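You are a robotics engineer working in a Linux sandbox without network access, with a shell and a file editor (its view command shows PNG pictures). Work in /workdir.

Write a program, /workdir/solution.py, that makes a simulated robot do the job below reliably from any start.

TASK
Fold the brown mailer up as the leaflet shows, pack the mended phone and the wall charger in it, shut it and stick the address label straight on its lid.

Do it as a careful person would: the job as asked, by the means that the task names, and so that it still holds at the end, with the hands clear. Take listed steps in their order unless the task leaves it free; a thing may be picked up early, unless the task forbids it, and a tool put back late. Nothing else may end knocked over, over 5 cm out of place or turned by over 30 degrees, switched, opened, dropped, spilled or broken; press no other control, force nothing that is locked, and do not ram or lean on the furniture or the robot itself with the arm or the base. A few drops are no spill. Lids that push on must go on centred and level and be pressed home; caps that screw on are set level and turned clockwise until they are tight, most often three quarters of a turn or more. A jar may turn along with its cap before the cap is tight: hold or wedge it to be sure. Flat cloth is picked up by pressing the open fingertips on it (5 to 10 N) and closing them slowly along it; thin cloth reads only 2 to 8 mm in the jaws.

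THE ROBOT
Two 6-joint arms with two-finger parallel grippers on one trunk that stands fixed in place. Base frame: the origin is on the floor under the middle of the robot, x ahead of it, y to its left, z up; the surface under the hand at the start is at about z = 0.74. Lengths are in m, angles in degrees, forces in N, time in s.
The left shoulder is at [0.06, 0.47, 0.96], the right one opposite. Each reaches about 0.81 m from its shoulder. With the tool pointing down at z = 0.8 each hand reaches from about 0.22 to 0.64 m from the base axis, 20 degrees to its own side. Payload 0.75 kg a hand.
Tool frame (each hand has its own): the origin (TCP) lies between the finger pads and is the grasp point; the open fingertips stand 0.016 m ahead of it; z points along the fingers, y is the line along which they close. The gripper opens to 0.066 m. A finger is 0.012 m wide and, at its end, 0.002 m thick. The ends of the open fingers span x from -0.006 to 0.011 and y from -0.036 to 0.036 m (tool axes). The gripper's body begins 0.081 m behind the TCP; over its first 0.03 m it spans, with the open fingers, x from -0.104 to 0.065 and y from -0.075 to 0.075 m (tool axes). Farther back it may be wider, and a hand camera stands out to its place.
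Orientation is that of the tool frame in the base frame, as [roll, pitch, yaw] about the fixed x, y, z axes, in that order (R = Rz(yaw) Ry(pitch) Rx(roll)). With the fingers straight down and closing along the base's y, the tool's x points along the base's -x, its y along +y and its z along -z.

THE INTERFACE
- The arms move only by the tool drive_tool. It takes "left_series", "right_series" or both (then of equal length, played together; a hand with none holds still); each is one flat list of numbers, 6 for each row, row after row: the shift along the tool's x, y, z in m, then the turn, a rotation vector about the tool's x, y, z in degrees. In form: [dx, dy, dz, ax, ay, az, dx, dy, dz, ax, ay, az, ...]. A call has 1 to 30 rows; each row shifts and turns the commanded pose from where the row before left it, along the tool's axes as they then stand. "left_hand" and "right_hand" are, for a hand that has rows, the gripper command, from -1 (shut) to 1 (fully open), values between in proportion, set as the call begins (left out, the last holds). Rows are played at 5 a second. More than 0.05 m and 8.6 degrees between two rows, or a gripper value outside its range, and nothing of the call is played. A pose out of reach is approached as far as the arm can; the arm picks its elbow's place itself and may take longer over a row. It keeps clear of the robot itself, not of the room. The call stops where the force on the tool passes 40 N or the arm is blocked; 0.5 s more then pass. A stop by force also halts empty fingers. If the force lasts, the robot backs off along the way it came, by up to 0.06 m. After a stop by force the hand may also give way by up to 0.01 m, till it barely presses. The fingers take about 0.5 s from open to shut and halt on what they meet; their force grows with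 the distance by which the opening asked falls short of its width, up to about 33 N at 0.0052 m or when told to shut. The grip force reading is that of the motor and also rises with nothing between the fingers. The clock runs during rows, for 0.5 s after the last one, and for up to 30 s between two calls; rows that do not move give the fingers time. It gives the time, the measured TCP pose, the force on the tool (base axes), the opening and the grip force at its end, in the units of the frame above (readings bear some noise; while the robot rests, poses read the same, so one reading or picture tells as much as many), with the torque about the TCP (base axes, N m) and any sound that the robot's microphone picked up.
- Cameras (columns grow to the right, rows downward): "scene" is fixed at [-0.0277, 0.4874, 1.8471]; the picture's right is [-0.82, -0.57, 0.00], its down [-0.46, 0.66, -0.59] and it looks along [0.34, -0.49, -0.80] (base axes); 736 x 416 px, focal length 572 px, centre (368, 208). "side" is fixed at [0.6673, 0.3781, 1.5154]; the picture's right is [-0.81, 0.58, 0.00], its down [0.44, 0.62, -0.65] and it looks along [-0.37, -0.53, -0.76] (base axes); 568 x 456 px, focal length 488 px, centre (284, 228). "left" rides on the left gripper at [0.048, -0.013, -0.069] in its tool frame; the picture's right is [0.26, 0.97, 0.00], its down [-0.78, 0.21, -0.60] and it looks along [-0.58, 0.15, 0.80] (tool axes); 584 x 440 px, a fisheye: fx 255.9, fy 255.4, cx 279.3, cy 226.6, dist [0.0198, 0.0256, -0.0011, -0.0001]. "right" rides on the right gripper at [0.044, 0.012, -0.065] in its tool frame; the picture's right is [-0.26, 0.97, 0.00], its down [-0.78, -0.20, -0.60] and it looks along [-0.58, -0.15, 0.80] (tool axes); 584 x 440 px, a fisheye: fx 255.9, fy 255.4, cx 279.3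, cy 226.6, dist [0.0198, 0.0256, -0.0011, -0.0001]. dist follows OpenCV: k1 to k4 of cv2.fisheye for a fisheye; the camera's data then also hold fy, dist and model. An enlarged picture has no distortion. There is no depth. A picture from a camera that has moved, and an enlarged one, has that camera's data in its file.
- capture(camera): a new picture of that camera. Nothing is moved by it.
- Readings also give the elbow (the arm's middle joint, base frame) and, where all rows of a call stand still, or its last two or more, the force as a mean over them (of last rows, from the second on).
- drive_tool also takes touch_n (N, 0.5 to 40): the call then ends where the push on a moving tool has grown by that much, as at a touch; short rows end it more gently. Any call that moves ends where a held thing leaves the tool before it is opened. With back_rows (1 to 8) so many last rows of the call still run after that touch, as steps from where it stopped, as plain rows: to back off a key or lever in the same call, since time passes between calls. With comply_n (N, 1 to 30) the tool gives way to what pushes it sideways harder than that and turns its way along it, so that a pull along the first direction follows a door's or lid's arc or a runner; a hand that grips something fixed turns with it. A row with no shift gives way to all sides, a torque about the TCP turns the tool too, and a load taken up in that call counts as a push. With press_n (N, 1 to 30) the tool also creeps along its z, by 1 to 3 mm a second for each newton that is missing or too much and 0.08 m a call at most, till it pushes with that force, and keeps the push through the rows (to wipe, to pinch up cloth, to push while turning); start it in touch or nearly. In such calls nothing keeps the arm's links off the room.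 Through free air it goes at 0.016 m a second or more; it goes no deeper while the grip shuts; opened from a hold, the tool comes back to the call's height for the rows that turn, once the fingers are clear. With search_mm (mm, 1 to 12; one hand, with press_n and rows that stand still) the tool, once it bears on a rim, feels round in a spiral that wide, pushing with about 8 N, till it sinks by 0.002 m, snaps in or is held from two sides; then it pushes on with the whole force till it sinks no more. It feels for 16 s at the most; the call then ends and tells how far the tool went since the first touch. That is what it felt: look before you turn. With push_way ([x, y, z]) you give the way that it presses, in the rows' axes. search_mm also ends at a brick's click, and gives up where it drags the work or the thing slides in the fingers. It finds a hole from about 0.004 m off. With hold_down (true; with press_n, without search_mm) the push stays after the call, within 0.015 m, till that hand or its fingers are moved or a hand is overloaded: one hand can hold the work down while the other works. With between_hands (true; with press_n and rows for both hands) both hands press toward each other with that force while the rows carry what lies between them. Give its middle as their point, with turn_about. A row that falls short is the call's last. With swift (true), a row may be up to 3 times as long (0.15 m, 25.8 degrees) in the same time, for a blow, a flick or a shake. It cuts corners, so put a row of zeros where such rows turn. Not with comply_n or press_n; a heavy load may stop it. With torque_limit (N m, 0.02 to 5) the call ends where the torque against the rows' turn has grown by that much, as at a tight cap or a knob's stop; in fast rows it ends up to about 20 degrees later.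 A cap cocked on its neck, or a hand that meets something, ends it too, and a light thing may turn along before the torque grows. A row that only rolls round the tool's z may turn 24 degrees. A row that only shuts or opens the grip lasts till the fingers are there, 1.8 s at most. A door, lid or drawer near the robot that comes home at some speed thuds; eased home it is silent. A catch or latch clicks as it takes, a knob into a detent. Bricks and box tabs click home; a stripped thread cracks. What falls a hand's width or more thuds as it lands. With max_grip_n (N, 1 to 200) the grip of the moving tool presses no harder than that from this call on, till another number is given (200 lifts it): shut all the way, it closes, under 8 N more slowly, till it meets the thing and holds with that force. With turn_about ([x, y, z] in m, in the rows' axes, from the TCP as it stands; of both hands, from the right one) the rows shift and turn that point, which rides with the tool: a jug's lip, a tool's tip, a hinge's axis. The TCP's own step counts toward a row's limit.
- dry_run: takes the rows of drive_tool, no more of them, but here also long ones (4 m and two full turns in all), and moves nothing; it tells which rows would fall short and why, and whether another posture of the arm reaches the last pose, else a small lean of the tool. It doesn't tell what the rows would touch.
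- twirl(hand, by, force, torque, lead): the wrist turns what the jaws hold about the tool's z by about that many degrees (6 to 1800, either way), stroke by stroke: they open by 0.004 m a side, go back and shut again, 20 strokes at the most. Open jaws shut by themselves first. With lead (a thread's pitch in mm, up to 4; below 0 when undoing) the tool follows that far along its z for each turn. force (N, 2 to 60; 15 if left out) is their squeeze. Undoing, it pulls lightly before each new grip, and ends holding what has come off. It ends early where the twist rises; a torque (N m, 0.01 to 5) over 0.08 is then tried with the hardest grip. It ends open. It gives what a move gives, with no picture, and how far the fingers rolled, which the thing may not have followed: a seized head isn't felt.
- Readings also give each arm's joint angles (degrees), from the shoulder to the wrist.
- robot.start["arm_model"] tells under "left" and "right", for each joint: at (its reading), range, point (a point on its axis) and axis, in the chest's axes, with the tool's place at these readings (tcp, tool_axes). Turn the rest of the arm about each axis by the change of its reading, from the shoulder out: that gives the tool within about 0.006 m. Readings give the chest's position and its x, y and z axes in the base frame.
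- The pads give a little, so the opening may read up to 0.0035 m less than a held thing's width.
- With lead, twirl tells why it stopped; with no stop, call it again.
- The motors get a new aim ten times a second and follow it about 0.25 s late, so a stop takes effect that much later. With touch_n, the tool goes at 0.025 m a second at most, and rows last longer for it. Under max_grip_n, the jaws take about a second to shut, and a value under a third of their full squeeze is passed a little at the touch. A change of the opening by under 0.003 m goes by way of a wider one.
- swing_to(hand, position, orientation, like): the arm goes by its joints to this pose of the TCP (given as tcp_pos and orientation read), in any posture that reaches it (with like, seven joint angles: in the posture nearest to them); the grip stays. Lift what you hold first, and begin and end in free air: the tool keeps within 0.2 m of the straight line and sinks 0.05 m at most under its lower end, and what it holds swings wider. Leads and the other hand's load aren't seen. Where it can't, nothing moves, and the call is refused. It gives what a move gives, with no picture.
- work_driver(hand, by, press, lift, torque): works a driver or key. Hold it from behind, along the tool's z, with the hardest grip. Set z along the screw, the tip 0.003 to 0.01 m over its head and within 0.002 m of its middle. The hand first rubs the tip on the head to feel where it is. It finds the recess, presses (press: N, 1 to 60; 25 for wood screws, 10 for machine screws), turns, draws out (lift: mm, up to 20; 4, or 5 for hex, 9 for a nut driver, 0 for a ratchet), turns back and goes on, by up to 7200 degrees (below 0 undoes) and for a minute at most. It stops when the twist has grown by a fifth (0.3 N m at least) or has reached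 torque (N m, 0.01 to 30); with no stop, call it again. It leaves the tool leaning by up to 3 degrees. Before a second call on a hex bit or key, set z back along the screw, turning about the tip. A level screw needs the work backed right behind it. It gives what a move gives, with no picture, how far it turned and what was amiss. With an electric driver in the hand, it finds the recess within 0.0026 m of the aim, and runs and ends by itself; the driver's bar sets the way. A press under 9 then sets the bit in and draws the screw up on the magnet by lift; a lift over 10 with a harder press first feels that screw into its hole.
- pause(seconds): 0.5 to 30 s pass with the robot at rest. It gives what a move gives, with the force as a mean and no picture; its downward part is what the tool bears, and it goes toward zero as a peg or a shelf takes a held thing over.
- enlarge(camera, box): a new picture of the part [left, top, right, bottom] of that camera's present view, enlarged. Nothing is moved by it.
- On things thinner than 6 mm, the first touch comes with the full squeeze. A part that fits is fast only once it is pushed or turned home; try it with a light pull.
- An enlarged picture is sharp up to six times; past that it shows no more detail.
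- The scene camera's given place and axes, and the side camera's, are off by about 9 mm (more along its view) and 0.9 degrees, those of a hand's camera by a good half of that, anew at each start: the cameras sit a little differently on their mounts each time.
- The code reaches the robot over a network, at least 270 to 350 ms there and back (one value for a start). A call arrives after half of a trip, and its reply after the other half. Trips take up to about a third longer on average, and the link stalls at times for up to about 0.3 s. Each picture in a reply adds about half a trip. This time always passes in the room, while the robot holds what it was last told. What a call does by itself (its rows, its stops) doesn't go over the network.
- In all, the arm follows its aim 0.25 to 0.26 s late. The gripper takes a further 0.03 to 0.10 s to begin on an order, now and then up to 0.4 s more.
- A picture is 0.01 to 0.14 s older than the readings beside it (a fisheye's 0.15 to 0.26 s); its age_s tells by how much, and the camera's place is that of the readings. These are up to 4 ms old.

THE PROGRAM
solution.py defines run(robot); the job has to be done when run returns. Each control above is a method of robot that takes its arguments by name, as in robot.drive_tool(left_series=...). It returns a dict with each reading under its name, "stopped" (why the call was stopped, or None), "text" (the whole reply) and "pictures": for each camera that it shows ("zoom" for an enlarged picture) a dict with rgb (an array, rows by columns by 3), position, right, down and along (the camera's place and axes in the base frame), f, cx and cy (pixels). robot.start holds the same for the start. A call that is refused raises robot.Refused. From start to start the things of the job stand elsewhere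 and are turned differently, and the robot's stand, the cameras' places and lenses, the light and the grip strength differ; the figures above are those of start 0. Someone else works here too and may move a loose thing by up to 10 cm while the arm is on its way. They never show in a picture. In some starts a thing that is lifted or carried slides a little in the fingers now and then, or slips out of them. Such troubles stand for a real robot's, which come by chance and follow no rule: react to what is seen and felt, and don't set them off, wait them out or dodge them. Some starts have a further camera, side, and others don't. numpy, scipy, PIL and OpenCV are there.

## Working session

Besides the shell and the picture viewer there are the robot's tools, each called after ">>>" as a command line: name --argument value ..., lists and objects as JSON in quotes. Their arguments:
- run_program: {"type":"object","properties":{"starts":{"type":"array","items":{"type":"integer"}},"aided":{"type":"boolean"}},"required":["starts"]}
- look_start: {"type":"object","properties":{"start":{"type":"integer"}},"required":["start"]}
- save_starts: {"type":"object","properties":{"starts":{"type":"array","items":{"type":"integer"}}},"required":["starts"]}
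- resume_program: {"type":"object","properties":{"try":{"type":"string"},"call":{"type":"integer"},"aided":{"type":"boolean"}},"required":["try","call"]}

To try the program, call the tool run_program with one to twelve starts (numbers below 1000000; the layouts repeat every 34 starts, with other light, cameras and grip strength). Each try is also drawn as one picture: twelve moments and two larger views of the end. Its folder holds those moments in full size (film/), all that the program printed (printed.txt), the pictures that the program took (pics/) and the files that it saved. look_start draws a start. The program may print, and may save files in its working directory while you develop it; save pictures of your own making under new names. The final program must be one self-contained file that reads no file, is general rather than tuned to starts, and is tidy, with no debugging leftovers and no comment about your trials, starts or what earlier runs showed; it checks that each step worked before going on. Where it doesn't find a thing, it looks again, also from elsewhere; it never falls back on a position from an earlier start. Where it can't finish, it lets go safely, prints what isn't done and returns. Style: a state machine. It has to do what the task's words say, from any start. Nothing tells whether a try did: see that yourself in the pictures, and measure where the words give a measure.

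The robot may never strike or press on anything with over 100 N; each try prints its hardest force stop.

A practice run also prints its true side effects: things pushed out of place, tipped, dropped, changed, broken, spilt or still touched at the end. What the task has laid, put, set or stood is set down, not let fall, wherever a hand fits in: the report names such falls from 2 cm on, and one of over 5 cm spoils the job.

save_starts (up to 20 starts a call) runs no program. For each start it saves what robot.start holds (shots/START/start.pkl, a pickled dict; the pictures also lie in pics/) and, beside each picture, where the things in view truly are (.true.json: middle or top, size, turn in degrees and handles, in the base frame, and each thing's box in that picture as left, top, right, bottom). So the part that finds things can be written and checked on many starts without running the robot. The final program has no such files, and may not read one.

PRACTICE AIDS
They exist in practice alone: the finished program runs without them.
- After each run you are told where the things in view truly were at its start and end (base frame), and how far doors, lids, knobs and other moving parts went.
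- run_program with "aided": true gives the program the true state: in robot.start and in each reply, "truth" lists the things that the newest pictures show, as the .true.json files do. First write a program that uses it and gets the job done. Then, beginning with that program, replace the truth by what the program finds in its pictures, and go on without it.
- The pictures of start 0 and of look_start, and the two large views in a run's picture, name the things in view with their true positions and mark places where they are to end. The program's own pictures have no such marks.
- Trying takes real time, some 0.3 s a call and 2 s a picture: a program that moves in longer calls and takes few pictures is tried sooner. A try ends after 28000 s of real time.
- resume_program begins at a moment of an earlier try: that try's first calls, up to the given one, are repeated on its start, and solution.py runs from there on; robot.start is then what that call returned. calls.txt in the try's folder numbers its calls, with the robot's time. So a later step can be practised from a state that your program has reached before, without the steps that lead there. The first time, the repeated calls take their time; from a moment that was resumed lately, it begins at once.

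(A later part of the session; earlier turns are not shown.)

>>> run_program --starts '[1,3,7,9,24,25,30,2,4,6]' --aided true

```text
start 1: the program ran to its end; ended at 642 s after 428 calls; force stops 0; side effects: none; picture: runs/085_start1/film.png
truly, at the start (base frame, m): brown mailer middle [0.284, -0.06, 0.741], turned -121.0 degrees; mended phone middle [0.5, -0.343, 0.748], turned -34.0 degrees; brown mailer inside top [0.287, -0.062, 0.743], turned -121.0 degrees; wall charger middle [0.548, -0.237, 0.749], turned 43.0 degrees; address label middle [0.437, 0.163, 0.815], turned -104.0 degrees; brown mailer left outer wall middle [0.344, 0.042, 0.741], turned to 0.0 degrees (shut 90.0, open 0.0); brown mailer left wall top middle [0.361, 0.07, 0.741], turned to -0.0 degrees (shut 90.0, open 0.0); brown mailer left back ear middle [0.407, -0.008, 0.741], turned to 0.0 degrees (shut 90.0, open 0.0); brown mailer left inner wall middle [0.378, 0.097, 0.741], turned to -0.0 degrees (shut 90.0, open 0.0); brown mailer left front ear middle [0.271, 0.073, 0.741], turned to -0.0 degrees (shut 90.0, open 0.0); label feeder middle [0.482, 0.152, 0.777], turned -104.0 degrees; brown mailer back wall middle [0.353, -0.101, 0.741], turned to 0.0 degrees (shut 90.0, open 0.0); brown mailer front wall middle [0.215, -0.018, 0.741], turned to -0.0 degrees (shut 90.0, open 0.0); brown mailer left lid wing middle [0.472, -0.058, 0.741], turned to 0.0 degrees (shut 90.0, open 0.0); brown mailer lid middle [0.422, -0.142, 0.741], turned to -0.0 degrees (shut 90.0, open 0.0); brown mailer right lid wing middle [0.371, -0.227, 0.741], turned to 0.0 degrees (shut 90.0, open 0.0)
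truly, at the end (base frame, m): brown mailer middle [0.267, -0.044, 0.742], turned -96.0 degrees; mended phone middle [0.5, -0.343, 0.748], turned -34.0 degrees; brown mailer inside top [0.271, -0.044, 0.743], turned -96.0 degrees; wall charger middle [0.548, -0.237, 0.749], turned 43.0 degrees; address label middle [0.437, 0.163, 0.815], turned -104.0 degrees; brown mailer right lid wing middle [0.305, -0.147, 0.851], turned to 0.1 degrees (shut 90.0, open 0.0); brown mailer left lid wing middle [0.325, 0.049, 0.851], turned to 0.7 degrees (shut 90.0, open 0.0); label feeder middle [0.482, 0.153, 0.777], turned -104.0 degrees; brown mailer right back ear middle [0.316, -0.155, 0.77], turned to -25.8 degrees (shut 90.0, open 0.0); brown mailer tuck flap middle [0.314, -0.049, 0.926], turned to -0.9 degrees (shut 90.0, open 0.0); brown mailer left back ear middle [0.338, 0.055, 0.77], turned to -25.8 degrees (shut 90.0, open 0.0); brown mailer left inner wall middle [0.285, 0.138, 0.742], turned to 0.8 degrees (shut 90.0, open 0.0); brown mailer left wall top middle [0.282, 0.106, 0.742], turned to -0.5 degrees (shut 90.0, open 0.0); brown mailer lid middle [0.315, -0.049, 0.851], turned to 0.5 degrees (shut 90.0, open 0.0); brown mailer right inner wall middle [0.248, -0.226, 0.742], turned to 0.2 degrees (shut 90.0, open 0.0); brown mailer right wall top middle [0.251, -0.194, 0.742], turned to 0.3 degrees (shut 90.0, open 0.0)
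truly, parts that move: brown mailer left outer wall turns from 90 (shut) to 0 (open) degrees: 0 at the start, -0.6 to 2.9 on the way, -0.2 at the end; brown mailer left wall top turns from 90 (shut) to 0 (open) degrees: -0 at the start, -1 to 2.4 on the way, -0.5 at the end; brown mailer left back ear turns from 90 (shut) to 0 (open) degrees: 0 at the start, -53.6 to 0.2 on the way, -25.8 at the end; brown mailer left inner wall turns from 90 (shut) to 0 (open) degrees: -0 at the start, -0 to 1.3 on the way, 0.8 at the end; brown mailer left front ear turns from 90 (shut) to 0 (open) degrees: -0 at the start, -28.8 to -0 on the way, -12 at the end; brown mailer back wall turns from 90 (shut) to 0 (open) degrees: 0 at the start, 0 to 155.8 on the way, 91.1 at the end; brown mailer front wall turns from 90 (shut) to 0 (open) degrees: -0 at the start, -0 to 147.7 on the way, 71.7 at the end; brown mailer left lid wing turns from 90 (shut) to 0 (open) degrees: 0 at the start, 0 to 0.8 on the way, 0.7 at the end

start 3: the program ran to its end; ended at 1767 s after 1064 calls; force stops 1, the hardest at 40 N; side effects: none; picture: runs/085_start3/film.png
truly, at the start (base frame, m): brown mailer middle [0.228, 0.034, 0.741], turned -93.0 degrees; mended phone middle [0.292, -0.219, 0.748], turned -177.0 degrees; brown mailer inside top [0.232, 0.034, 0.743], turned -93.0 degrees; wall charger middle [0.46, -0.187, 0.749], turned -36.0 degrees; address label middle [0.344, 0.391, 0.815], turned -109.0 degrees; brown mailer left back ear middle [0.313, 0.138, 0.741], turned to 0.0 degrees (shut 90.0, open 0.0); brown mailer left lid wing middle [0.394, 0.125, 0.741], turned to 0.0 degrees (shut 90.0, open 0.0); brown mailer back wall middle [0.309, 0.03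, 0.741], turned to -0.0 degrees (shut 90.0, open 0.0); brown mailer left outer wall middle [0.234, 0.152, 0.741], turned to -0.0 degrees (shut 90.0, open 0.0); brown mailer left wall top middle [0.236, 0.185, 0.741], turned to -0.0 degrees (shut 90.0, open 0.0); brown mailer right back ear middle [0.303, -0.077, 0.741], turned to 0.0 degrees (shut 90.0, open 0.0); brown mailer lid middle [0.389, 0.027, 0.741], turned to -0.0 degrees (shut 90.0, open 0.0); brown mailer right lid wing middle [0.384, -0.072, 0.741], turned to 0.0 degrees (shut 90.0, open 0.0); brown mailer left inner wall middle [0.237, 0.217, 0.741], turned to -0.0 degrees (shut 90.0, open 0.0); brown mailer right outer wall middle [0.223, -0.084, 0.741], turned to -0.0 degrees (shut 90.0, open 0.0); brown mailer right wall top middle [0.221, -0.116, 0.741], turned to -0.0 degrees (shut 90.0, open 0.0)
truly, at the end (base frame, m): brown mailer middle [0.334, -0.058, 0.741], turned -95.0 degrees; mended phone middle [0.338, -0.061, 0.751], turned 84.0 degrees; brown mailer inside top [0.338, -0.058, 0.743], turned -95.0 degrees; wall charger middle [0.46, -0.187, 0.749], turned -36.0 degrees; address label middle [0.344, 0.391, 0.815], turned -109.0 degrees; brown mailer right lid wing middle [0.409, -0.141, 0.849], turned to 93.1 degrees (shut 90.0, open 0.0); brown mailer right wall top middle [0.326, -0.143, 0.801], turned to 89.8 degrees (shut 90.0, open 0.0); brown mailer left lid wing middle [0.423, 0.011, 0.849], turned to 89.6 degrees (shut 90.0, open 0.0); brown mailer right back ear middle [0.359, -0.146, 0.772], turned to 89.4 degrees (shut 90.0, open 0.0); brown mailer right outer wall middle [0.326, -0.146, 0.771], turned to 89.5 degrees (shut 90.0, open 0.0); brown mailer left wall top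 middle [0.342, 0.027, 0.801], turned to 89.8 degrees (shut 90.0, open 0.0); brown mailer right inner wall middle [0.327, -0.139, 0.772], turned to 89.5 degrees (shut 90.0, open 0.0); brown mailer tuck flap middle [0.463, -0.07, 0.891], turned to 59.1 degrees (shut 90.0, open 0.0); brown mailer right front ear middle [0.296, -0.14, 0.771], turned to 89.4 degrees (shut 90.0, open 0.0); brown mailer left outer wall middle [0.343, 0.03, 0.771], turned to 89.5 degrees (shut 90.0, open 0.0); brown mailer lid middle [0.43, -0.067, 0.833], turned to -42.9 degrees (shut 90.0, open 0.0)
truly, parts that move: brown mailer left back ear turns from 90 (shut) to 0 (open) degrees: 0 at the start, -60.2 to 172 on the way, 89.4 at the end; brown mailer left lid wing turns from 90 (shut) to 0 (open) degrees: 0 at the start, 0 to 172 on the way, 89.6 at the end; brown mailer back wall turns from 90 (shut) to 0 (open) degrees: -0 at the start, -0 to 157.9 on the way, 83.5 at the end; brown mailer left outer wall turns from 90 (shut) to 0 (open) degrees: -0 at the start, -1.4 to 90.5 on the way, 89.5 at the end; brown mailer left wall top turns from 90 (shut) to 0 (open) degrees: -0 at the start, -1 to 99.2 on the way, 89.8 at the end; brown mailer right back ear turns from 90 (shut) to 0 (open) degrees: 0 at the start, -60.2 to 168.3 on the way, 89.4 at the end; brown mailer lid turns from 90 (shut) to 0 (open) degrees: -0 at the start, -51.8 to 10.1 on the way, -42.9 at the end; brown mailer right lid wing turns from 90 (shut) to 0 (open) degrees: 0 at the start, 0 to 172 on the way, 93.1 at the end

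start 7: the program ran to its end; ended at 1397 s after 905 calls; force stops 0; side effects: none; picture: runs/085_start7/film.png
truly, at the start (base frame, m): brown mailer middle [0.352, -0.017, 0.741], turned -78.0 degrees; mended phone middle [0.341, -0.314, 0.748], turned -42.0 degrees; brown mailer inside top [0.356, -0.016, 0.743], turned -78.0 degrees; wall charger middle [0.603, -0.201, 0.749], turned -128.0 degrees; address label middle [0.427, 0.257, 0.815], turned -67.0 degrees; brown mailer left outer wall middle [0.327, 0.099, 0.741], turned to -0.0 degrees (shut 90.0, open 0.0); brown mailer left wall top middle [0.32, 0.131, 0.741], turned to -0.0 degrees (shut 90.0, open 0.0); brown mailer left back ear middle [0.407, 0.105, 0.741], turned to 0.0 degrees (shut 90.0, open 0.0); brown mailer left inner wall middle [0.313, 0.162, 0.741], turned to -0.0 degrees (shut 90.0, open 0.0); brown mailer left front ear middle [0.251, 0.071, 0.741], turned to -0.0 degrees (shut 90.0, open 0.0); brown mailer back wall middle [0.431, 0.001, 0.741], turned to -0.0 degrees (shut 90.0, open 0.0); brown mailer front wall middle [0.273, -0.034, 0.741], turned to 0.0 degrees (shut 90.0, open 0.0); brown mailer left lid wing middle [0.488, 0.114, 0.741], turned to 0.0 degrees (shut 90.0, open 0.0); brown mailer lid middle [0.509, 0.018, 0.741], turned to -0.0 degrees (shut 90.0, open 0.0); label feeder middle [0.469, 0.275, 0.777], turned -67.0 degrees; brown mailer right front ear middle [0.297, -0.139, 0.741], turned to -0.0 degrees (shut 90.0, open 0.0)
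truly, at the end (base frame, m): brown mailer middle [0.387, -0.062, 0.741], turned -90.0 degrees; mended phone middle [0.389, -0.066, 0.751], turned -91.0 degrees; brown mailer inside top [0.391, -0.062, 0.743], turned -90.0 degrees; wall charger middle [0.387, -0.068, 0.768], turned -90.0 degrees; address label middle [0.383, -0.079, 0.8], turned -90.0 degrees; brown mailer right wall top middle [0.387, -0.147, 0.801], turned to 88.8 degrees (shut 90.0, open 0.0); brown mailer left wall top middle [0.387, 0.024, 0.801], turned to 90.0 degrees (shut 90.0, open 0.0); label feeder middle [0.47, 0.275, 0.777], turned -67.0 degrees; brown mailer right outer wall middle [0.387, -0.15, 0.771], turned to 89.5 degrees (shut 90.0, open 0.0); brown mailer left outer wall middle [0.386, 0.027, 0.771], turned to 89.5 degrees (shut 90.0, open 0.0); brown mailer right front ear middle [0.357, -0.147, 0.77], turned to 89.4 degrees (shut 90.0, open 0.0); brown mailer right lid wing middle [0.39, -0.138, 0.777], turned to 92.0 degrees (shut 90.0, open 0.0); brown mailer right inner wall middle [0.387, -0.143, 0.772], turned to 90.5 degrees (shut 90.0, open 0.0); brown mailer left front ear middle [0.357, 0.023, 0.77], turned to 89.4 degrees (shut 90.0, open 0.0); brown mailer left lid wing middle [0.389, 0.015, 0.777], turned to 91.2 degrees (shut 90.0, open 0.0); brown mailer left inner wall middle [0.387, 0.02, 0.772], turned to 89.3 degrees (shut 90.0, open 0.0)
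truly, parts that move: brown mailer left outer wall turns from 90 (shut) to 0 (open) degrees: -0 at the start, -1 to 90.5 on the way, 89.5 at the end; brown mailer left wall top turns from 90 (shut) to 0 (open) degrees: -0 at the start, -1.1 to 99.7 on the way, 90 at the end; brown mailer left back ear turns from 90 (shut) to 0 (open) degrees: 0 at the start, -58.1 to 171.2 on the way, 89.4 at the end; brown mailer left inner wall turns from 90 (shut) to 0 (open) degrees: -0 at the start, -0 to 109.4 on the way, 89.3 at the end; brown mailer left front ear turns from 90 (shut) to 0 (open) degrees: -0 at the start, -22.8 to 151.3 on the way, 89.4 at the end; brown mailer back wall turns from 90 (shut) to 0 (open) degrees: -0 at the start, -0.1 to 157.3 on the way, 89.5 at the end; brown mailer front wall turns from 90 (shut) to 0 (open) degrees: 0 at the start, 0 to 145.3 on the way, 89.1 at the end; brown mailer left lid wing turns from 90 (shut) to 0 (open) degrees: 0 at the start, 0 to 172 on the way, 91.2 at the end

start 9: the program ran to its end; ended at 865 s after 589 calls; force stops 0; side effects: rp mailer right front ear is still touched; picture: runs/085_start9/film.png
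truly, at the start (base frame, m): brown mailer middle [0.317, -0.05, 0.741], turned -101.0 degrees; mended phone middle [0.291, -0.351, 0.748], turned 130.0 degrees; brown mailer inside top [0.321, -0.051, 0.743], turned -101.0 degrees; wall charger middle [0.452, -0.292, 0.749], turned 128.0 degrees; address label middle [0.407, 0.222, 0.815], turned -101.0 degrees; brown mailer left front ear middle [0.26, 0.071, 0.741], turned to -0.0 degrees (shut 90.0, open 0.0); brown mailer left outer wall middle [0.34, 0.066, 0.741], turned to -0.0 degrees (shut 90.0, open 0.0); brown mailer front wall middle [0.238, -0.035, 0.741], turned to 0.0 degrees (shut 90.0, open 0.0); brown mailer left wall top middle [0.347, 0.098, 0.741], turned to -0.0 degrees (shut 90.0, open 0.0); brown mailer left inner wall middle [0.353, 0.129, 0.741], turned to -0.0 degrees (shut 90.0, open 0.0); brown mailer right inner wall middle [0.282, -0.23, 0.741], turned to -0.0 degrees (shut 90.0, open 0.0); brown mailer left back ear middle [0.416, 0.04, 0.741], turned to 0.0 degrees (shut 90.0, open 0.0); brown mailer back wall middle [0.397, -0.066, 0.741], turned to -0.0 degrees (shut 90.0, open 0.0); brown mailer right back ear middle [0.374, -0.171, 0.741], turned to 0.0 degrees (shut 90.0, open 0.0); brown mailer right lid wing middle [0.456, -0.178, 0.741], turned to 0.0 degrees (shut 90.0, open 0.0); brown mailer right wall top middle [0.288, -0.198, 0.741], turned to -0.0 degrees (shut 90.0, open 0.0)
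truly, at the end (base frame, m): brown mailer middle [0.256, -0.025, 0.741], turned -97.0 degrees; mended phone middle [0.418, -0.353, 0.748], turned 103.0 degrees; brown mailer inside top [0.26, -0.026, 0.743], turned -97.0 degrees; wall charger middle [0.475, -0.292, 0.749], turned 129.0 degrees; address label middle [0.407, 0.222, 0.815], turned -101.0 degrees; brown mailer left lid wing middle [0.321, 0.065, 0.85], turned to 0.7 degrees (shut 90.0, open 0.0); brown mailer right lid wing middle [0.296, -0.13, 0.85], turned to 0.2 degrees (shut 90.0, open 0.0); label feeder middle [0.452, 0.213, 0.777], turned -101.0 degrees; brown mailer left back ear middle [0.331, 0.07, 0.77], turned to -30.7 degrees (shut 90.0, open 0.0); brown mailer right back ear middle [0.304, -0.137, 0.77], turned to -30.7 degrees (shut 90.0, open 0.0); brown mailer tuck flap middle [0.315, -0.033, 0.926], turned to -0.3 degrees (shut 90.0, open 0.0); brown mailer left inner wall middle [0.28, 0.156, 0.742], turned to 0.6 degrees (shut 90.0, open 0.0); boot logger middle [0.465, 0.369, 0.788], turned -90.0 degrees; brown mailer left wall top middle [0.275, 0.124, 0.742], turned to -0.3 degrees (shut 90.0, open 0.0); brown mailer lid middle [0.309, -0.032, 0.85], turned to -6.5 degrees (shut 90.0, open 0.0); brown mailer left outer wall middle [0.271, 0.092, 0.742], turned to 0.0 degrees (shut 90.0, open 0.0)
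truly, parts that move: brown mailer left front ear turns from 90 (shut) to 0 (open) degrees: -0 at the start, -31.3 to 0.1 on the way, -13.6 at the end; brown mailer left outer wall turns from 90 (shut) to 0 (open) degrees: -0 at the start, -1.6 to 6 on the way, 0 at the end; brown mailer front wall turns from 90 (shut) to 0 (open) degrees: 0 at the start, 0 to 148.2 on the way, 83.1 at the end; brown mailer left wall top turns from 90 (shut) to 0 (open) degrees: -0 at the start, -1 to -0 on the way, -0.3 at the end; brown mailer left inner wall turns from 90 (shut) to 0 (open) degrees: -0 at the start, -0.6 to 1.2 on the way, 0.6 at the end; brown mailer right inner wall turns from 90 (shut) to 0 (open) degrees: -0 at the start, -0 to 0.2 on the way, 0 at the end; brown mailer left back ear turns from 90 (shut) to 0 (open) degrees: 0 at the start, -60.4 to 1.4 on the way, -30.7 at the end; brown mailer back wall turns from 90 (shut) to 0 (open) degrees: -0 at the start, -0 to 157.8 on the way, 92 at the end

start 24: the program ran to its end; ended at 1564 s after 1055 calls; force stops 0; side effects: none; picture: runs/085_start24/film.png
truly, at the start (base frame, m): brown mailer middle [0.369, 0.116, 0.741], turned -75.0 degrees; mended phone middle [0.517, -0.171, 0.748], turned 97.0 degrees; brown mailer inside top [0.373, 0.117, 0.743], turned -75.0 degrees; wall charger middle [0.604, -0.118, 0.749], turned -90.0 degrees; address label middle [0.603, 0.337, 0.815], turned -87.0 degrees; brown mailer left back ear middle [0.418, 0.24, 0.741], turned to 0.0 degrees (shut 90.0, open 0.0); brown mailer left wall top middle [0.33, 0.261, 0.741], turned to -0.0 degrees (shut 90.0, open 0.0); brown mailer left outer wall middle [0.339, 0.229, 0.741], turned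 to -0.0 degrees (shut 90.0, open 0.0); brown mailer left inner wall middle [0.322, 0.292, 0.741], turned to -0.0 degrees (shut 90.0, open 0.0); brown mailer left lid wing middle [0.499, 0.252, 0.741], turned to 0.0 degrees (shut 90.0, open 0.0); brown mailer right front ear middle [0.32, -0.009, 0.741], turned to -0.0 degrees (shut 90.0, open 0.0); brown mailer right wall top middle [0.409, -0.03, 0.741], turned to -0.0 degrees (shut 90.0, open 0.0); brown mailer right inner wall middle [0.417, -0.061, 0.741], turned to -0.0 degrees (shut 90.0, open 0.0); brown mailer right outer wall middle [0.4, 0.002, 0.741], turned to -0.0 degrees (shut 90.0, open 0.0); brown mailer back wall middle [0.448, 0.137, 0.741], turned to -0.0 degrees (shut 90.0, open 0.0); brown mailer left front ear middle [0.265, 0.199, 0.741], turned to -0.0 degrees (shut 90.0, open 0.0)
truly, at the end (base frame, m): brown mailer middle [0.384, -0.009, 0.741], turned -91.0 degrees; mended phone middle [0.385, -0.011, 0.751], turned 88.0 degrees; brown mailer inside top [0.388, -0.01, 0.743], turned -91.0 degrees; address label middle [0.383, -0.024, 0.8], turned -91.0 degrees; brown mailer right wall top middle [0.383, -0.095, 0.801], turned to 89.7 degrees (shut 90.0, open 0.0); brown mailer left wall top middle [0.385, 0.076, 0.801], turned to 88.3 degrees (shut 90.0, open 0.0); brown mailer right outer wall middle [0.383, -0.098, 0.771], turned to 89.5 degrees (shut 90.0, open 0.0); brown mailer right front ear middle [0.353, -0.094, 0.77], turned to 89.4 degrees (shut 90.0, open 0.0); brown mailer right inner wall middle [0.383, -0.091, 0.772], turned to 89.6 degrees (shut 90.0, open 0.0); brown mailer right lid wing middle [0.39, -0.086, 0.777], turned to 92.3 degrees (shut 90.0, open 0.0); brown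 mailer right back ear middle [0.414, -0.095, 0.771], turned to 89.4 degrees (shut 90.0, open 0.0); brown mailer left outer wall middle [0.385, 0.079, 0.771], turned to 89.5 degrees (shut 90.0, open 0.0); brown mailer left front ear middle [0.355, 0.076, 0.77], turned to 89.4 degrees (shut 90.0, open 0.0); brown mailer left lid wing middle [0.391, 0.067, 0.777], turned to 90.4 degrees (shut 90.0, open 0.0); brown mailer left inner wall middle [0.385, 0.072, 0.772], turned to 91.0 degrees (shut 90.0, open 0.0); brown mailer left back ear middle [0.416, 0.075, 0.771], turned to 89.4 degrees (shut 90.0, open 0.0)
truly, parts that move: brown mailer left back ear turns from 90 (shut) to 0 (open) degrees: 0 at the start, -43.8 to 170 on the way, 89.4 at the end; brown mailer left wall top turns from 90 (shut) to 0 (open) degrees: -0 at the start, -1.3 to 99 on the way, 88.3 at the end; brown mailer left outer wall turns from 90 (shut) to 0 (open) degrees: -0 at the start, -2.1 to 90.5 on the way, 89.5 at the end; brown mailer left inner wall turns from 90 (shut) to 0 (open) degrees: -0 at the start, -0 to 110.5 on the way, 91 at the end; brown mailer left lid wing turns from 90 (shut) to 0 (open) degrees: 0 at the start, 0 to 172 on the way, 90.4 at the end; brown mailer right front ear turns from 90 (shut) to 0 (open) degrees: -0 at the start, -24.8 to 149.8 on the way, 89.4 at the end; brown mailer right wall top turns from 90 (shut) to 0 (open) degrees: -0 at the start, -0 to 98.7 on the way, 89.7 at the end; brown mailer right inner wall turns from 90 (shut) to 0 (open) degrees: -0 at the start, -0 to 109.9 on the way, 89.6 at the end

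start 25: the program ran to its end; ended at 1532 s after 1017 calls; force stops 0; side effects: none; picture: runs/085_start25/film.png
truly, at the start (base frame, m): brown mailer middle [0.326, 0.076, 0.741], turned -74.0 degrees; mended phone middle [0.239, -0.21, 0.748], turned -55.0 degrees; brown mailer inside top [0.33, 0.077, 0.743], turned -74.0 degrees; wall charger middle [0.514, -0.084, 0.749], turned -16.0 degrees; address label middle [0.391, 0.346, 0.815], turned -95.0 degrees; brown mailer right wall top middle [0.368, -0.069, 0.741], turned to -0.0 degrees (shut 90.0, open 0.0); brown mailer right inner wall middle [0.377, -0.1, 0.741], turned to -0.0 degrees (shut 90.0, open 0.0); brown mailer right outer wall middle [0.359, -0.038, 0.741], turned to -0.0 degrees (shut 90.0, open 0.0); brown mailer right front ear middle [0.28, -0.05, 0.741], turned to -0.0 degrees (shut 90.0, open 0.0); brown mailer right back ear middle [0.432, -0.005, 0.741], turned to 0.0 degrees (shut 90.0, open 0.0); label feeder middle [0.437, 0.342, 0.777], turned -95.0 degrees; brown mailer front wall middle [0.248, 0.053, 0.741], turned to 0.0 degrees (shut 90.0, open 0.0); brown mailer left back ear middle [0.372, 0.201, 0.742], turned to 0.0 degrees (shut 90.0, open 0.0); brown mailer left lid wing middle [0.452, 0.215, 0.742], turned to 0.0 degrees (shut 90.0, open 0.0); brown mailer left wall top middle [0.283, 0.22, 0.742], turned to -0.0 degrees (shut 90.0, open 0.0); brown mailer left inner wall middle [0.274, 0.251, 0.742], turned to -0.0 degrees (shut 90.0, open 0.0)
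truly, at the end (base frame, m): brown mailer middle [0.39, -0.061, 0.741], turned -90.0 degrees; mended phone middle [0.39, -0.061, 0.751], turned -89.0 degrees; brown mailer inside top [0.394, -0.061, 0.743], turned -90.0 degrees; wall charger middle [0.392, -0.053, 0.768], turned 89.0 degrees; address label middle [0.386, -0.08, 0.8], turned -91.0 degrees; brown mailer right wall top middle [0.39, -0.146, 0.801], turned to 89.3 degrees (shut 90.0, open 0.0); brown mailer left wall top middle [0.391, 0.024, 0.801], turned to 90.3 degrees (shut 90.0, open 0.0); brown mailer right outer wall middle [0.39, -0.15, 0.771], turned to 89.5 degrees (shut 90.0, open 0.0); brown mailer right lid wing middle [0.393, -0.138, 0.777], turned to 90.2 degrees (shut 90.0, open 0.0); brown mailer right inner wall middle [0.39, -0.143, 0.772], turned to 90.0 degrees (shut 90.0, open 0.0); brown mailer right front ear middle [0.36, -0.146, 0.77], turned to 89.4 degrees (shut 90.0, open 0.0); brown mailer left outer wall middle [0.391, 0.027, 0.771], turned to 89.5 degrees (shut 90.0, open 0.0); brown mailer right back ear middle [0.419, -0.147, 0.77], turned to 89.4 degrees (shut 90.0, open 0.0); brown mailer left front ear middle [0.361, 0.024, 0.77], turned to 89.4 degrees (shut 90.0, open 0.0); brown mailer left lid wing middle [0.394, 0.015, 0.777], turned to 91.5 degrees (shut 90.0, open 0.0); brown mailer left inner wall middle [0.391, 0.02, 0.772], turned to 89.0 degrees (shut 90.0, open 0.0)
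truly, parts that move: brown mailer right wall top turns from 90 (shut) to 0 (open) degrees: -0 at the start, -1 to 98.2 on the way, 89.3 at the end; brown mailer right inner wall turns from 90 (shut) to 0 (open) degrees: -0 at the start, -0 to 109.6 on the way, 90 at the end; brown mailer right outer wall turns from 90 (shut) to 0 (open) degrees: -0 at the start, -1 to 90.5 on the way, 89.5 at the end; brown mailer right front ear turns from 90 (shut) to 0 (open) degrees: -0 at the start, -34 to 146.7 on the way, 89.4 at the end; brown mailer right back ear turns from 90 (shut) to 0 (open) degrees: 0 at the start, -49 to 164.1 on the way, 89.4 at the end; brown mailer front wall turns from 90 (shut) to 0 (open) degrees: 0 at the start, 0 to 149 on the way, 89 at the end; brown mailer left back ear turns from 90 (shut) to 0 (open) degrees: 0 at the start, -49 to 170.2 on the way, 89.4 at the end; brown mailer left lid wing turns from 90 (shut) to 0 (open) degrees: 0 at the start, 0 to 172 on the way, 91.5 at the end

start 30: the program ran to its end; ended at 707 s after 465 calls; force stops 0; side effects: none; picture: runs/085_start30/film.png
truly, at the start (base frame, m): brown mailer middle [0.334, 0.017, 0.741], turned -121.0 degrees; mended phone middle [0.229, -0.25, 0.748], turned -76.0 degrees; brown mailer inside top [0.337, 0.014, 0.743], turned -121.0 degrees; wall charger middle [0.5, -0.245, 0.749], turned 91.0 degrees; address label middle [0.373, 0.344, 0.815], turned -89.0 degrees; brown mailer left front ear middle [0.321, 0.15, 0.741], turned to -0.0 degrees (shut 90.0, open 0.0); brown mailer left outer wall middle [0.395, 0.117, 0.741], turned to -0.0 degrees (shut 90.0, open 0.0); brown mailer left wall top middle [0.412, 0.145, 0.741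], turned to -0.0 degrees (shut 90.0, open 0.0); brown mailer front wall middle [0.265, 0.058, 0.741], turned to 0.0 degrees (shut 90.0, open 0.0); brown mailer left inner wall middle [0.428, 0.173, 0.741], turned to -0.0 degrees (shut 90.0, open 0.0); brown mailer right back ear middle [0.346, -0.117, 0.741], turned to 0.0 degrees (shut 90.0, open 0.0); brown mailer left back ear middle [0.457, 0.067, 0.741], turned to 0.0 degrees (shut 90.0, open 0.0); brown mailer right outer wall middle [0.272, -0.084, 0.741], turned to -0.0 degrees (shut 90.0, open 0.0); brown mailer right wall top middle [0.255, -0.112, 0.741], turned to -0.0 degrees (shut 90.0, open 0.0); brown mailer back wall middle [0.403, -0.026, 0.741], turned to -0.0 degrees (shut 90.0, open 0.0); brown mailer right inner wall middle [0.239, -0.14, 0.741], turned to -0.0 degrees (shut 90.0, open 0.0)
truly, at the end (base frame, m): brown mailer middle [0.266, -0.004, 0.742], turned -95.0 degrees; mended phone middle [0.598, -0.284, 0.748], turned 179.0 degrees; brown mailer inside top [0.27, -0.004, 0.743], turned -95.0 degrees; wall charger middle [0.5, -0.245, 0.749], turned 91.0 degrees; address label middle [0.373, 0.344, 0.815], turned -89.0 degrees; brown mailer right lid wing middle [0.307, -0.107, 0.851], turned to 0.8 degrees (shut 90.0, open 0.0); brown mailer left lid wing middle [0.326, 0.089, 0.851], turned to 0.8 degrees (shut 90.0, open 0.0); label feeder middle [0.419, 0.345, 0.777], turned -89.0 degrees; brown mailer tuck flap middle [0.32, -0.009, 0.926], turned to -0.2 degrees (shut 90.0, open 0.0); brown mailer right back ear middle [0.318, -0.113, 0.77], turned to -30.9 degrees (shut 90.0, open 0.0); brown mailer left back ear middle [0.337, 0.094, 0.77], turned to -30.9 degrees (shut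 90.0, open 0.0); brown mailer left inner wall middle [0.283, 0.178, 0.742], turned to 0.5 degrees (shut 90.0, open 0.0); brown mailer left wall top middle [0.28, 0.146, 0.742], turned to -0.5 degrees (shut 90.0, open 0.0); brown mailer lid middle [0.317, -0.009, 0.85], turned to -4.4 degrees (shut 90.0, open 0.0); brown mailer right inner wall middle [0.249, -0.186, 0.742], turned to 0.4 degrees (shut 90.0, open 0.0); brown mailer left outer wall middle [0.277, 0.114, 0.742], turned to -0.0 degrees (shut 90.0, open 0.0)
truly, parts that move: brown mailer left front ear turns from 90 (shut) to 0 (open) degrees: -0 at the start, -27.6 to 0.1 on the way, -9.8 at the end; brown mailer left outer wall turns from 90 (shut) to 0 (open) degrees: -0 at the start, -0.9 to 4.7 on the way, -0 at the end; brown mailer left wall top turns from 90 (shut) to 0 (open) degrees: -0 at the start, -1.2 to 1.6 on the way, -0.5 at the end; brown mailer front wall turns from 90 (shut) to 0 (open) degrees: 0 at the start, 0 to 146.9 on the way, 71.5 at the end; brown mailer left inner wall turns from 90 (shut) to 0 (open) degrees: -0 at the start, -0 to 1.7 on the way, 0.5 at the end; brown mailer right back ear turns from 90 (shut) to 0 (open) degrees: 0 at the start, -62.8 to 0.5 on the way, -30.9 at the end; brown mailer left back ear turns from 90 (shut) to 0 (open) degrees: 0 at the start, -62.8 to 1.4 on the way, -30.9 at the end; brown mailer right outer wall turns from 90 (shut) to 0 (open) degrees: -0 at the start, -1 to 0.9 on the way, 0.2 at the end

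start 2: the program ran to its end; ended at 792 s after 550 calls; force stops 1, the hardest at 40 N; side effects: none; picture: runs/085_start2/film.png
truly, at the start (base frame, m): brown mailer middle [0.282, -0.103, 0.741], turned -105.0 degrees; mended phone middle [0.392, -0.324, 0.748], turned 95.0 degrees; brown mailer inside top [0.286, -0.104, 0.743], turned -105.0 degrees; wall charger middle [0.51, -0.336, 0.749], turned -77.0 degrees; address label middle [0.496, 0.185, 0.815], turned -59.0 degrees; brown mailer left outer wall middle [0.312, 0.011, 0.741], turned to -0.0 degrees (shut 90.0, open 0.0); brown mailer left front ear middle [0.233, 0.021, 0.741], turned to -0.0 degrees (shut 90.0, open 0.0); brown mailer left wall top middle [0.321, 0.043, 0.741], turned to -0.0 degrees (shut 90.0, open 0.0); brown mailer left inner wall middle [0.329, 0.073, 0.741], turned to -0.0 degrees (shut 90.0, open 0.0); brown mailer left back ear middle [0.387, -0.02, 0.741], turned to 0.0 degrees (shut 90.0, open 0.0); brown mailer front wall middle [0.204, -0.083, 0.741], turned to 0.0 degrees (shut 90.0, open 0.0); brown mailer right lid wing middle [0.413, -0.239, 0.741], turned to 0.0 degrees (shut 90.0, open 0.0); brown mailer right back ear middle [0.332, -0.227, 0.741], turned to 0.0 degrees (shut 90.0, open 0.0); brown mailer back wall middle [0.361, -0.124, 0.741], turned to -0.0 degrees (shut 90.0, open 0.0); brown mailer right inner wall middle [0.236, -0.28, 0.741], turned to -0.0 degrees (shut 90.0, open 0.0); brown mailer right wall top middle [0.244, -0.249, 0.741], turned to -0.0 degrees (shut 90.0, open 0.0)
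truly, at the end (base frame, m): brown mailer middle [0.267, -0.041, 0.742], turned -101.0 degrees; mended phone middle [0.415, -0.377, 0.748], turned 0.0 degrees; brown mailer inside top [0.271, -0.042, 0.743], turned -101.0 degrees; wall charger middle [0.51, -0.336, 0.749], turned -77.0 degrees; address label middle [0.496, 0.185, 0.815], turned -59.0 degrees; brown mailer left lid wing middle [0.335, 0.046, 0.851], turned to 1.0 degrees (shut 90.0, open 0.0); brown mailer right lid wing middle [0.298, -0.148, 0.851], turned to 0.2 degrees (shut 90.0, open 0.0); brown mailer right back ear middle [0.308, -0.155, 0.77], turned to -33.3 degrees (shut 90.0, open 0.0); brown mailer left inner wall middle [0.301, 0.138, 0.742], turned to 0.7 degrees (shut 90.0, open 0.0); brown mailer left back ear middle [0.348, 0.049, 0.77], turned to -33.3 degrees (shut 90.0, open 0.0); brown mailer tuck flap middle [0.32, -0.052, 0.926], turned to -0.2 degrees (shut 90.0, open 0.0); brown mailer left wall top middle [0.295, 0.107, 0.742], turned to -0.4 degrees (shut 90.0, open 0.0); label feeder middle [0.535, 0.209, 0.777], turned -59.0 degrees; brown mailer lid middle [0.316, -0.051, 0.85], turned to -5.5 degrees (shut 90.0, open 0.0); brown mailer left outer wall middle [0.289, 0.075, 0.742], turned to -0.1 degrees (shut 90.0, open 0.0); boot logger middle [0.465, 0.369, 0.788], turned -90.0 degrees
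truly, parts that move: brown mailer left outer wall turns from 90 (shut) to 0 (open) degrees: -0 at the start, -1 to 5.6 on the way, -0.1 at the end; brown mailer left front ear turns from 90 (shut) to 0 (open) degrees: -0 at the start, -40.3 to -0 on the way, -18.7 at the end; brown mailer left wall top turns from 90 (shut) to 0 (open) degrees: -0 at the start, -1.1 to 3.3 on the way, -0.4 at the end; brown mailer left inner wall turns from 90 (shut) to 0 (open) degrees: -0 at the start, -0 to 1.3 on the way, 0.7 at the end; brown mailer left back ear turns from 90 (shut) to 0 (open) degrees: 0 at the start, -69.2 to 10.3 on the way, -33.3 at the end; brown mailer front wall turns from 90 (shut) to 0 (open) degrees: 0 at the start, 0 to 150.4 on the way, 82.8 at the end; brown mailer right lid wing turns from 90 (shut) to 0 (open) degrees: 0 at the start, 0 to 0.3 on the way, 0.2 at the end; brown mailer right back ear turns from 90 (shut) to 0 (open) degrees: 0 at the start, -69.2 to 0.3 on the way, -33.3 at the end

start 4: the program ran to its end; ended at 1452 s after 945 calls; force stops 0; side effects: none; picture: runs/085_start4/film.png
truly, at the start (base frame, m): brown mailer middle [0.281, 0.053, 0.741], turned -85.0 degrees; mended phone middle [0.529, -0.189, 0.748], turned -73.0 degrees; brown mailer inside top [0.285, 0.053, 0.743], turned -85.0 degrees; wall charger middle [0.42, -0.156, 0.749], turned 143.0 degrees; address label middle [0.391, 0.344, 0.815], turned -58.0 degrees; brown mailer left back ear middle [0.352, 0.166, 0.741], turned to 0.0 degrees (shut 90.0, open 0.0); brown mailer left outer wall middle [0.272, 0.17, 0.741], turned to -0.0 degrees (shut 90.0, open 0.0); brown mailer left wall top middle [0.269, 0.203, 0.741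], turned to -0.0 degrees (shut 90.0, open 0.0); brown mailer back wall middle [0.362, 0.059, 0.741], turned to -0.0 degrees (shut 90.0, open 0.0); brown mailer left inner wall middle [0.267, 0.235, 0.741], turned to -0.0 degrees (shut 90.0, open 0.0); brown mailer left lid wing middle [0.434, 0.164, 0.741], turned to 0.0 degrees (shut 90.0, open 0.0); brown mailer left front ear middle [0.193, 0.153, 0.741], turned to -0.0 degrees (shut 90.0, open 0.0); brown mailer right outer wall middle [0.291, -0.065, 0.741], turned to -0.0 degrees (shut 90.0, open 0.0); brown mailer right wall top middle [0.294, -0.098, 0.741], turned to -0.0 degrees (shut 90.0, open 0.0); brown mailer lid middle [0.441, 0.066, 0.741], turned to -0.0 degrees (shut 90.0, open 0.0); brown mailer right inner wall middle [0.296, -0.129, 0.741], turned to -0.0 degrees (shut 90.0, open 0.0)
truly, at the end (base frame, m): brown mailer middle [0.386, -0.061, 0.741], turned -91.0 degrees; mended phone middle [0.387, -0.06, 0.751], turned 90.0 degrees; brown mailer inside top [0.39, -0.061, 0.743], turned -91.0 degrees; wall charger middle [0.388, -0.053, 0.768], turned 89.0 degrees; address label middle [0.382, -0.077, 0.799], turned -91.0 degrees; brown mailer right wall top middle [0.385, -0.146, 0.801], turned to 87.5 degrees (shut 90.0, open 0.0); brown mailer left wall top middle [0.387, 0.024, 0.801], turned to 83.3 degrees (shut 90.0, open 0.0); brown mailer right outer wall middle [0.385, -0.15, 0.771], turned to 89.5 degrees (shut 90.0, open 0.0); brown mailer left outer wall middle [0.387, 0.027, 0.771], turned to 89.5 degrees (shut 90.0, open 0.0); brown mailer right front ear middle [0.356, -0.146, 0.77], turned to 89.4 degrees (shut 90.0, open 0.0); brown mailer right inner wall middle [0.385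, -0.143, 0.772], turned to 91.8 degrees (shut 90.0, open 0.0); brown mailer right lid wing middle [0.392, -0.137, 0.777], turned to 91.9 degrees (shut 90.0, open 0.0); brown mailer right back ear middle [0.416, -0.147, 0.771], turned to 89.4 degrees (shut 90.0, open 0.0); brown mailer left front ear middle [0.358, 0.024, 0.77], turned to 89.4 degrees (shut 90.0, open 0.0); brown mailer left inner wall middle [0.387, 0.02, 0.773], turned to 95.9 degrees (shut 90.0, open 0.0); brown mailer left lid wing middle [0.394, 0.015, 0.777], turned to 91.3 degrees (shut 90.0, open 0.0)
truly, parts that move: brown mailer left back ear turns from 90 (shut) to 0 (open) degrees: 0 at the start, -55.2 to 172 on the way, 89.4 at the end; brown mailer left outer wall turns from 90 (shut) to 0 (open) degrees: -0 at the start, -1.3 to 90.5 on the way, 89.5 at the end; brown mailer left wall top turns from 90 (shut) to 0 (open) degrees: -0 at the start, -0 to 99.4 on the way, 83.3 at the end; brown mailer back wall turns from 90 (shut) to 0 (open) degrees: -0 at the start, -0 to 156.4 on the way, 86 at the end; brown mailer left inner wall turns from 90 (shut) to 0 (open) degrees: -0 at the start, -0 to 109.9 on the way, 95.9 at the end; brown mailer left lid wing turns from 90 (shut) to 0 (open) degrees: 0 at the start, 0 to 172 on the way, 91.3 at the end; brown mailer left front ear turns from 90 (shut) to 0 (open) degrees: -0 at the start, -36.3 to 144.9 on the way, 89.4 at the end; brown mailer right outer wall turns from 90 (shut) to 0 (open) degrees: -0 at the start, -0.9 to 90.5 on the way, 89.5 at the end

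start 6: the program ran to its end; ended at 1481 s after 945 calls; force stops 0; side effects: none; picture: runs/085_start6/film.png
truly, at the start (base frame, m): brown mailer middle [0.294, -0.075, 0.741], turned -101.0 degrees; mended phone middle [0.556, -0.274, 0.748], turned 102.0 degrees; brown mailer inside top [0.298, -0.075, 0.743], turned -101.0 degrees; wall charger middle [0.453, -0.272, 0.749], turned -8.0 degrees; address label middle [0.497, 0.265, 0.815], turned -94.0 degrees; brown mailer left outer wall middle [0.317, 0.041, 0.741], turned to -0.0 degrees (shut 90.0, open 0.0); brown mailer left wall top middle [0.323, 0.073, 0.741], turned to -0.0 degrees (shut 90.0, open 0.0); brown mailer left back ear middle [0.393, 0.015, 0.741], turned to 0.0 degrees (shut 90.0, open 0.0); brown mailer left inner wall middle [0.329, 0.105, 0.741], turned to -0.0 degrees (shut 90.0, open 0.0); brown mailer left front ear middle [0.237, 0.046, 0.741], turned to -0.0 degrees (shut 90.0, open 0.0); brown mailer back wall middle [0.373, -0.09, 0.741], turned to -0.0 degrees (shut 90.0, open 0.0); brown mailer left lid wing middle [0.471, -0.009, 0.741], turned to 0.0 degrees (shut 90.0, open 0.0); brown mailer front wall middle [0.215, -0.059, 0.741], turned to 0.0 degrees (shut 90.0, open 0.0); brown mailer lid middle [0.451, -0.106, 0.741], turned to -0.0 degrees (shut 90.0, open 0.0); brown mailer right lid wing middle [0.432, -0.203, 0.741], turned to 0.0 degrees (shut 90.0, open 0.0); brown mailer right back ear middle [0.351, -0.195, 0.741], turned to 0.0 degrees (shut 90.0, open 0.0)
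truly, at the end (base frame, m): brown mailer middle [0.363, -0.074, 0.741], turned -96.0 degrees; mended phone middle [0.363, -0.077, 0.751], turned 83.0 degrees; brown mailer inside top [0.367, -0.074, 0.743], turned -96.0 degrees; wall charger middle [0.453, -0.272, 0.749], turned -8.0 degrees; address label middle [0.497, 0.265, 0.815], turned -94.0 degrees; brown mailer right lid wing middle [0.435, -0.158, 0.85], turned to 92.6 degrees (shut 90.0, open 0.0); brown mailer right wall top middle [0.353, -0.158, 0.801], turned to 84.6 degrees (shut 90.0, open 0.0); brown mailer left lid wing middle [0.452, -0.007, 0.85], turned to 90.6 degrees (shut 90.0, open 0.0); brown mailer left wall top middle [0.372, 0.011, 0.801], turned to 89.5 degrees (shut 90.0, open 0.0); brown mailer right back ear middle [0.385, -0.162, 0.772], turned to 89.4 degrees (shut 90.0, open 0.0); brown mailer right outer wall middle [0.353, -0.162, 0.771], turned to 89.5 degrees (shut 90.0, open 0.0); brown mailer right inner wall middle [0.354, -0.155, 0.772], turned to 94.7 degrees (shut 90.0, open 0.0); brown mailer left outer wall middle [0.373, 0.014, 0.771], turned to 89.5 degrees (shut 90.0, open 0.0); brown mailer right front ear middle [0.322, -0.155, 0.771], turned to 89.4 degrees (shut 90.0, open 0.0); brown mailer left front ear middle [0.342, 0.014, 0.771], turned to 89.4 degrees (shut 90.0, open 0.0); brown mailer left inner wall middle [0.372, 0.007, 0.772], turned to 89.8 degrees (shut 90.0, open 0.0)
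truly, parts that move: brown mailer left outer wall turns from 90 (shut) to 0 (open) degrees: -0 at the start, -0.7 to 90.4 on the way, 89.5 at the end; brown mailer left wall top turns from 90 (shut) to 0 (open) degrees: -0 at the start, -1.1 to 98.9 on the way, 89.5 at the end; brown mailer left back ear turns from 90 (shut) to 0 (open) degrees: 0 at the start, -63.5 to 172 on the way, 89.4 at the end; brown mailer left inner wall turns from 90 (shut) to 0 (open) degrees: -0 at the start, -0 to 107.9 on the way, 89.8 at the end; brown mailer left front ear turns from 90 (shut) to 0 (open) degrees: -0 at the start, -22 to 150.4 on the way, 89.4 at the end; brown mailer back wall turns from 90 (shut) to 0 (open) degrees: -0 at the start, -0.1 to 158.8 on the way, 83.4 at the end; brown mailer left lid wing turns from 90 (shut) to 0 (open) degrees: 0 at the start, 0 to 172 on the way, 90.6 at the end; brown mailer front wall turns from 90 (shut) to 0 (open) degrees: 0 at the start, 0 to 145 on the way, 86.2 at the end
```

```bash
cd /workdir; awk '{if($2>m)m=$2}END{print "max mem",m}' /tmp/mon.txt; awk 'NR%12==0' /tmp/mon.txt | tr '\n' ';'; pkill -f mon.sh; for s in 1 9 30 2; do echo "#### $s"; awk '/== .* stand_back/{f=1} f' runs/085_start$s/out.txt | cut -c1-200 | tail -22; done
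```

```text
max mem 2492
06:27:53 1825 6.24;06:31:54 2371 2.10;06:35:54 2461 2.10;06:39:55 2053 5.28;06:43:56 1823 2.26;06:47:57 1712 0.85;06:51:57 1751 1.28;06:55:58 705 0.61;06:59:58 413 0.18;#### 1
  #343 look40 b0.91 back>91/0.9
== #343 t493 fold_ears
  #347 look41 b0.91 Lfear>-12/0.8 Lbear>-26/0.9 Rfear>-11/0.8 Rbear>-26/0.8
room right [337.5 -40.  -90. ] 16
  !! [('fold_ears', 2148), ('steady', 2133), ('hold', 1811)] Lbear=-26 back=91 lid=0 Rbear=-26
fold_ears: the right hand cannot reach [ 0.3 -0.2  0.8]
== #365 t529 fold_ears
  #369 look45 b0.92 Lfear>-12/0.8 Lbear>-26/0.9 Rfear>-11/0.8 Rbear>-27/0.8
room right [337.5 -40.  -90. ] 16
  !! [('fold_ears', 2148), ('steady', 2133), ('hold', 1811)] 
fold_ears: the right hand cannot reach [ 0.3 -0.2  0.8]
== #386 t565 fold_ears
  #390 look49 b0.93 Lfear>-11/0.8 Lbear>-26/0.9 Rfear>-11/0.8 Rbear>-27/0.8
room right [350. -80. -90.] 16
  !! [('fold_ears', 2148), ('steady', 2133), ('hold', 1811)] 
fold_ears: the right hand cannot reach [ 0.3 -0.2  0.8]
== #407 t602 fold_ears
  #411 look53 b0.93 Lfear>-12/0.8 Lbear>-26/0.9 Rfear>-11/0.8 Rbear>-27/0.8
room right [350. -80. -90.] 16
  !! [('fold_ears', 2148), ('steady', 2133), ('hold', 1811)] 
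fold_ears: the right hand cannot reach [ 0.3 -0.2  0.8]
== #428 t640 end {'Louter': 0, 'Ltop': 0, 'Lbear': -26, 'Linner': 1, 'Lfear': -12, 'back': 91, 'front': 72, 'Lwing': 1, 'lid': 0, 'Rwing': 0, 'Rbear': -26, 'tuck': -1, 'Router': 0, 'Rinner': 0, 'Rtop'
#### 9
  #504 look63 b0.91 back>89/0.9
== #504 t716 fold_ears
  #508 look64 b0.91 Lfear>-12/0.7 Lbear>-29/0.8 Rfear>-8/0.7 Rbear>-30/0.9
room right [325. -40. -85.] 16
  !! [('fold_ears', 2148), ('steady', 2133), ('hold', 1811)] Lbear=-31 back=92 Rbear=-31 lid=-6
fold_ears: the right hand cannot reach [ 0.2 -0.2  0.8]
== #526 t753 fold_ears
  #530 look68 b0.93 Lfear>-12/0.7 Lbear>-31/0.8 Rfear>-8/0.7 Rbear>-31/0.9
room right [325. -40. -85.] 16
  !! [('fold_ears', 2148), ('steady', 2133), ('hold', 1811)] 
fold_ears: the right hand cannot reach [ 0.2 -0.2  0.8]
== #547 t790 fold_ears
  #551 look72 b0.93 Lfear>-12/0.7 Lbear>-31/0.7 Rfear>-8/0.7 Rbear>-31/0.9
room right [325. -40. -85.] 16
  !! [('fold_ears', 2148), ('steady', 2133), ('hold', 1811)] 
fold_ears: the right hand cannot reach [ 0.2 -0.2  0.8]
== #568 t826 fold_ears
  #572 look76 b0.93 Lfear>-12/0.7 Lbear>-31/0.8 Rfear>-8/0.7 Rbear>-31/0.9
room right [325. -40. -85.] 16
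  !! [('fold_ears', 2148), ('steady', 2133), ('hold', 1811)] 
fold_ears: the right hand cannot reach [ 0.2 -0.2  0.8]
== #589 t862 end {'Lfear': -14, 'Louter': 0, 'front': 83, 'Ltop': 0, 'Linner': 1, 'Rinner': 0, 'Lbear': -31, 'back': 92, 'Rbear': -31, 'Rwing': 0, 'Rtop': 0, 'Lwing': 1, 'Router': 0, 'lid': -6, 'Rfear
#### 30
  #396 look46 b0.93 back>90/0.8
== #396 t589 fold_ears
  #399 look47 b0.94 Lfear>-9/0.8 Lbear>-30/0.8 Rfear>-11/0.8 Rbear>-30/0.8
room right [337.5  -0.  -90. ] 16
  !! [('fold_ears', 2148), ('steady', 2133), ('hold', 1811)] box(2,0,-0) Rbear=-31 Lbear=-31 back=92 lid=-4
fold_ears: the right hand cannot reach [ 0.2 -0.2  0.8]
== #414 t619 fold_ears
  #417 look51 b0.94 Lfear>-9/0.8 Lbear>-31/0.8 Rfear>-11/0.8 Rbear>-32/0.8
room right [337.5  -0.  -90. ] 16
  !! [('fold_ears', 2148), ('steady', 2133), ('hold', 1811)] 
fold_ears: the right hand cannot reach [ 0.2 -0.2  0.8]
== #431 t648 fold_ears
  #434 look55 b0.94 Lfear>-9/0.8 Lbear>-31/0.8 Rfear>-11/0.8 Rbear>-32/0.8
room right [337.5  -0.  -90. ] 16
  !! [('fold_ears', 2148), ('steady', 2133), ('hold', 1811)] 
fold_ears: the right hand cannot reach [ 0.2 -0.2  0.8]
== #448 t676 fold_ears
  #451 look59 b0.91 Lfear>-9/0.8 Lbear>-31/0.8 Rfear>-11/0.8 Rbear>-32/0.8
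room right [350.  -0. -90.] 16
  !! [('fold_ears', 2148), ('steady', 2133), ('hold', 1811)] 
fold_ears: the right hand cannot reach [ 0.2 -0.2  0.8]
== #465 t706 end {'Lfear': -10, 'Louter': 0, 'Ltop': 0, 'front': 72, 'Linner': 0, 'Rbear': -31, 'Lbear': -31, 'Router': 0, 'Rtop': 0, 'back': 92, 'Rinner': 0, 'Rwing': 1, 'lid': -4, 'Lwing': 1, 'Rfear
#### 2
  #465 look55 b0.91 back>90/0.9
== #465 t650 fold_ears
  #469 look56 b0.91 Lfear>-18/0.7 Lbear>-33/0.7 Rfear>-12/0.8 Rbear>-32/0.8
room right [337.5 -40.  -90. ] 16
  !! [('fold_ears', 2148), ('steady', 2133), ('hold', 1811)] Lbear=-33 Rbear=-33 back=93 lid=-6
fold_ears: the right hand cannot reach [ 0.2 -0.2  0.8]
== #487 t684 fold_ears
  #491 look60 b0.93 Lfear>-18/0.8 Lbear>-34/0.8 Rfear>-13/0.8 Rbear>-34/0.9
room right [337.5 -40.  -90. ] 16
  !! [('fold_ears', 2148), ('steady', 2133), ('hold', 1811)] 
fold_ears: the right hand cannot reach [ 0.2 -0.2  0.8]
== #508 t718 fold_ears
  #512 look64 b0.93 Lfear>-18/0.8 Lbear>-34/0.8 Rfear>-13/0.7 Rbear>-34/0.8
room right [350. -40. -90.] 16
  !! [('fold_ears', 2148), ('steady', 2133), ('hold', 1811)] 
fold_ears: the right hand cannot reach [ 0.2 -0.2  0.8]
== #529 t754 fold_ears
  #533 look68 b0.93 Lfear>-18/0.8 Lbear>-34/0.8 Rfear>-13/0.7 Rbear>-34/0.8
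room right [350. -40. -90.] 16
  !! [('fold_ears', 2148), ('steady', 2133), ('hold', 1811)] 
fold_ears: the right hand cannot reach [ 0.2 -0.2  0.8]
== #550 t790 end {'Louter': 0, 'Lfear': -19, 'Ltop': 0, 'Linner': 1, 'Lbear': -33, 'front': 83, 'Rwing': 0, 'Rbear': -33, 'back': 93, 'Rinner': 0, 'Rtop': 0, 'Lwing': 1, 'Router': 0, 'lid': -6, 'tuck'
```

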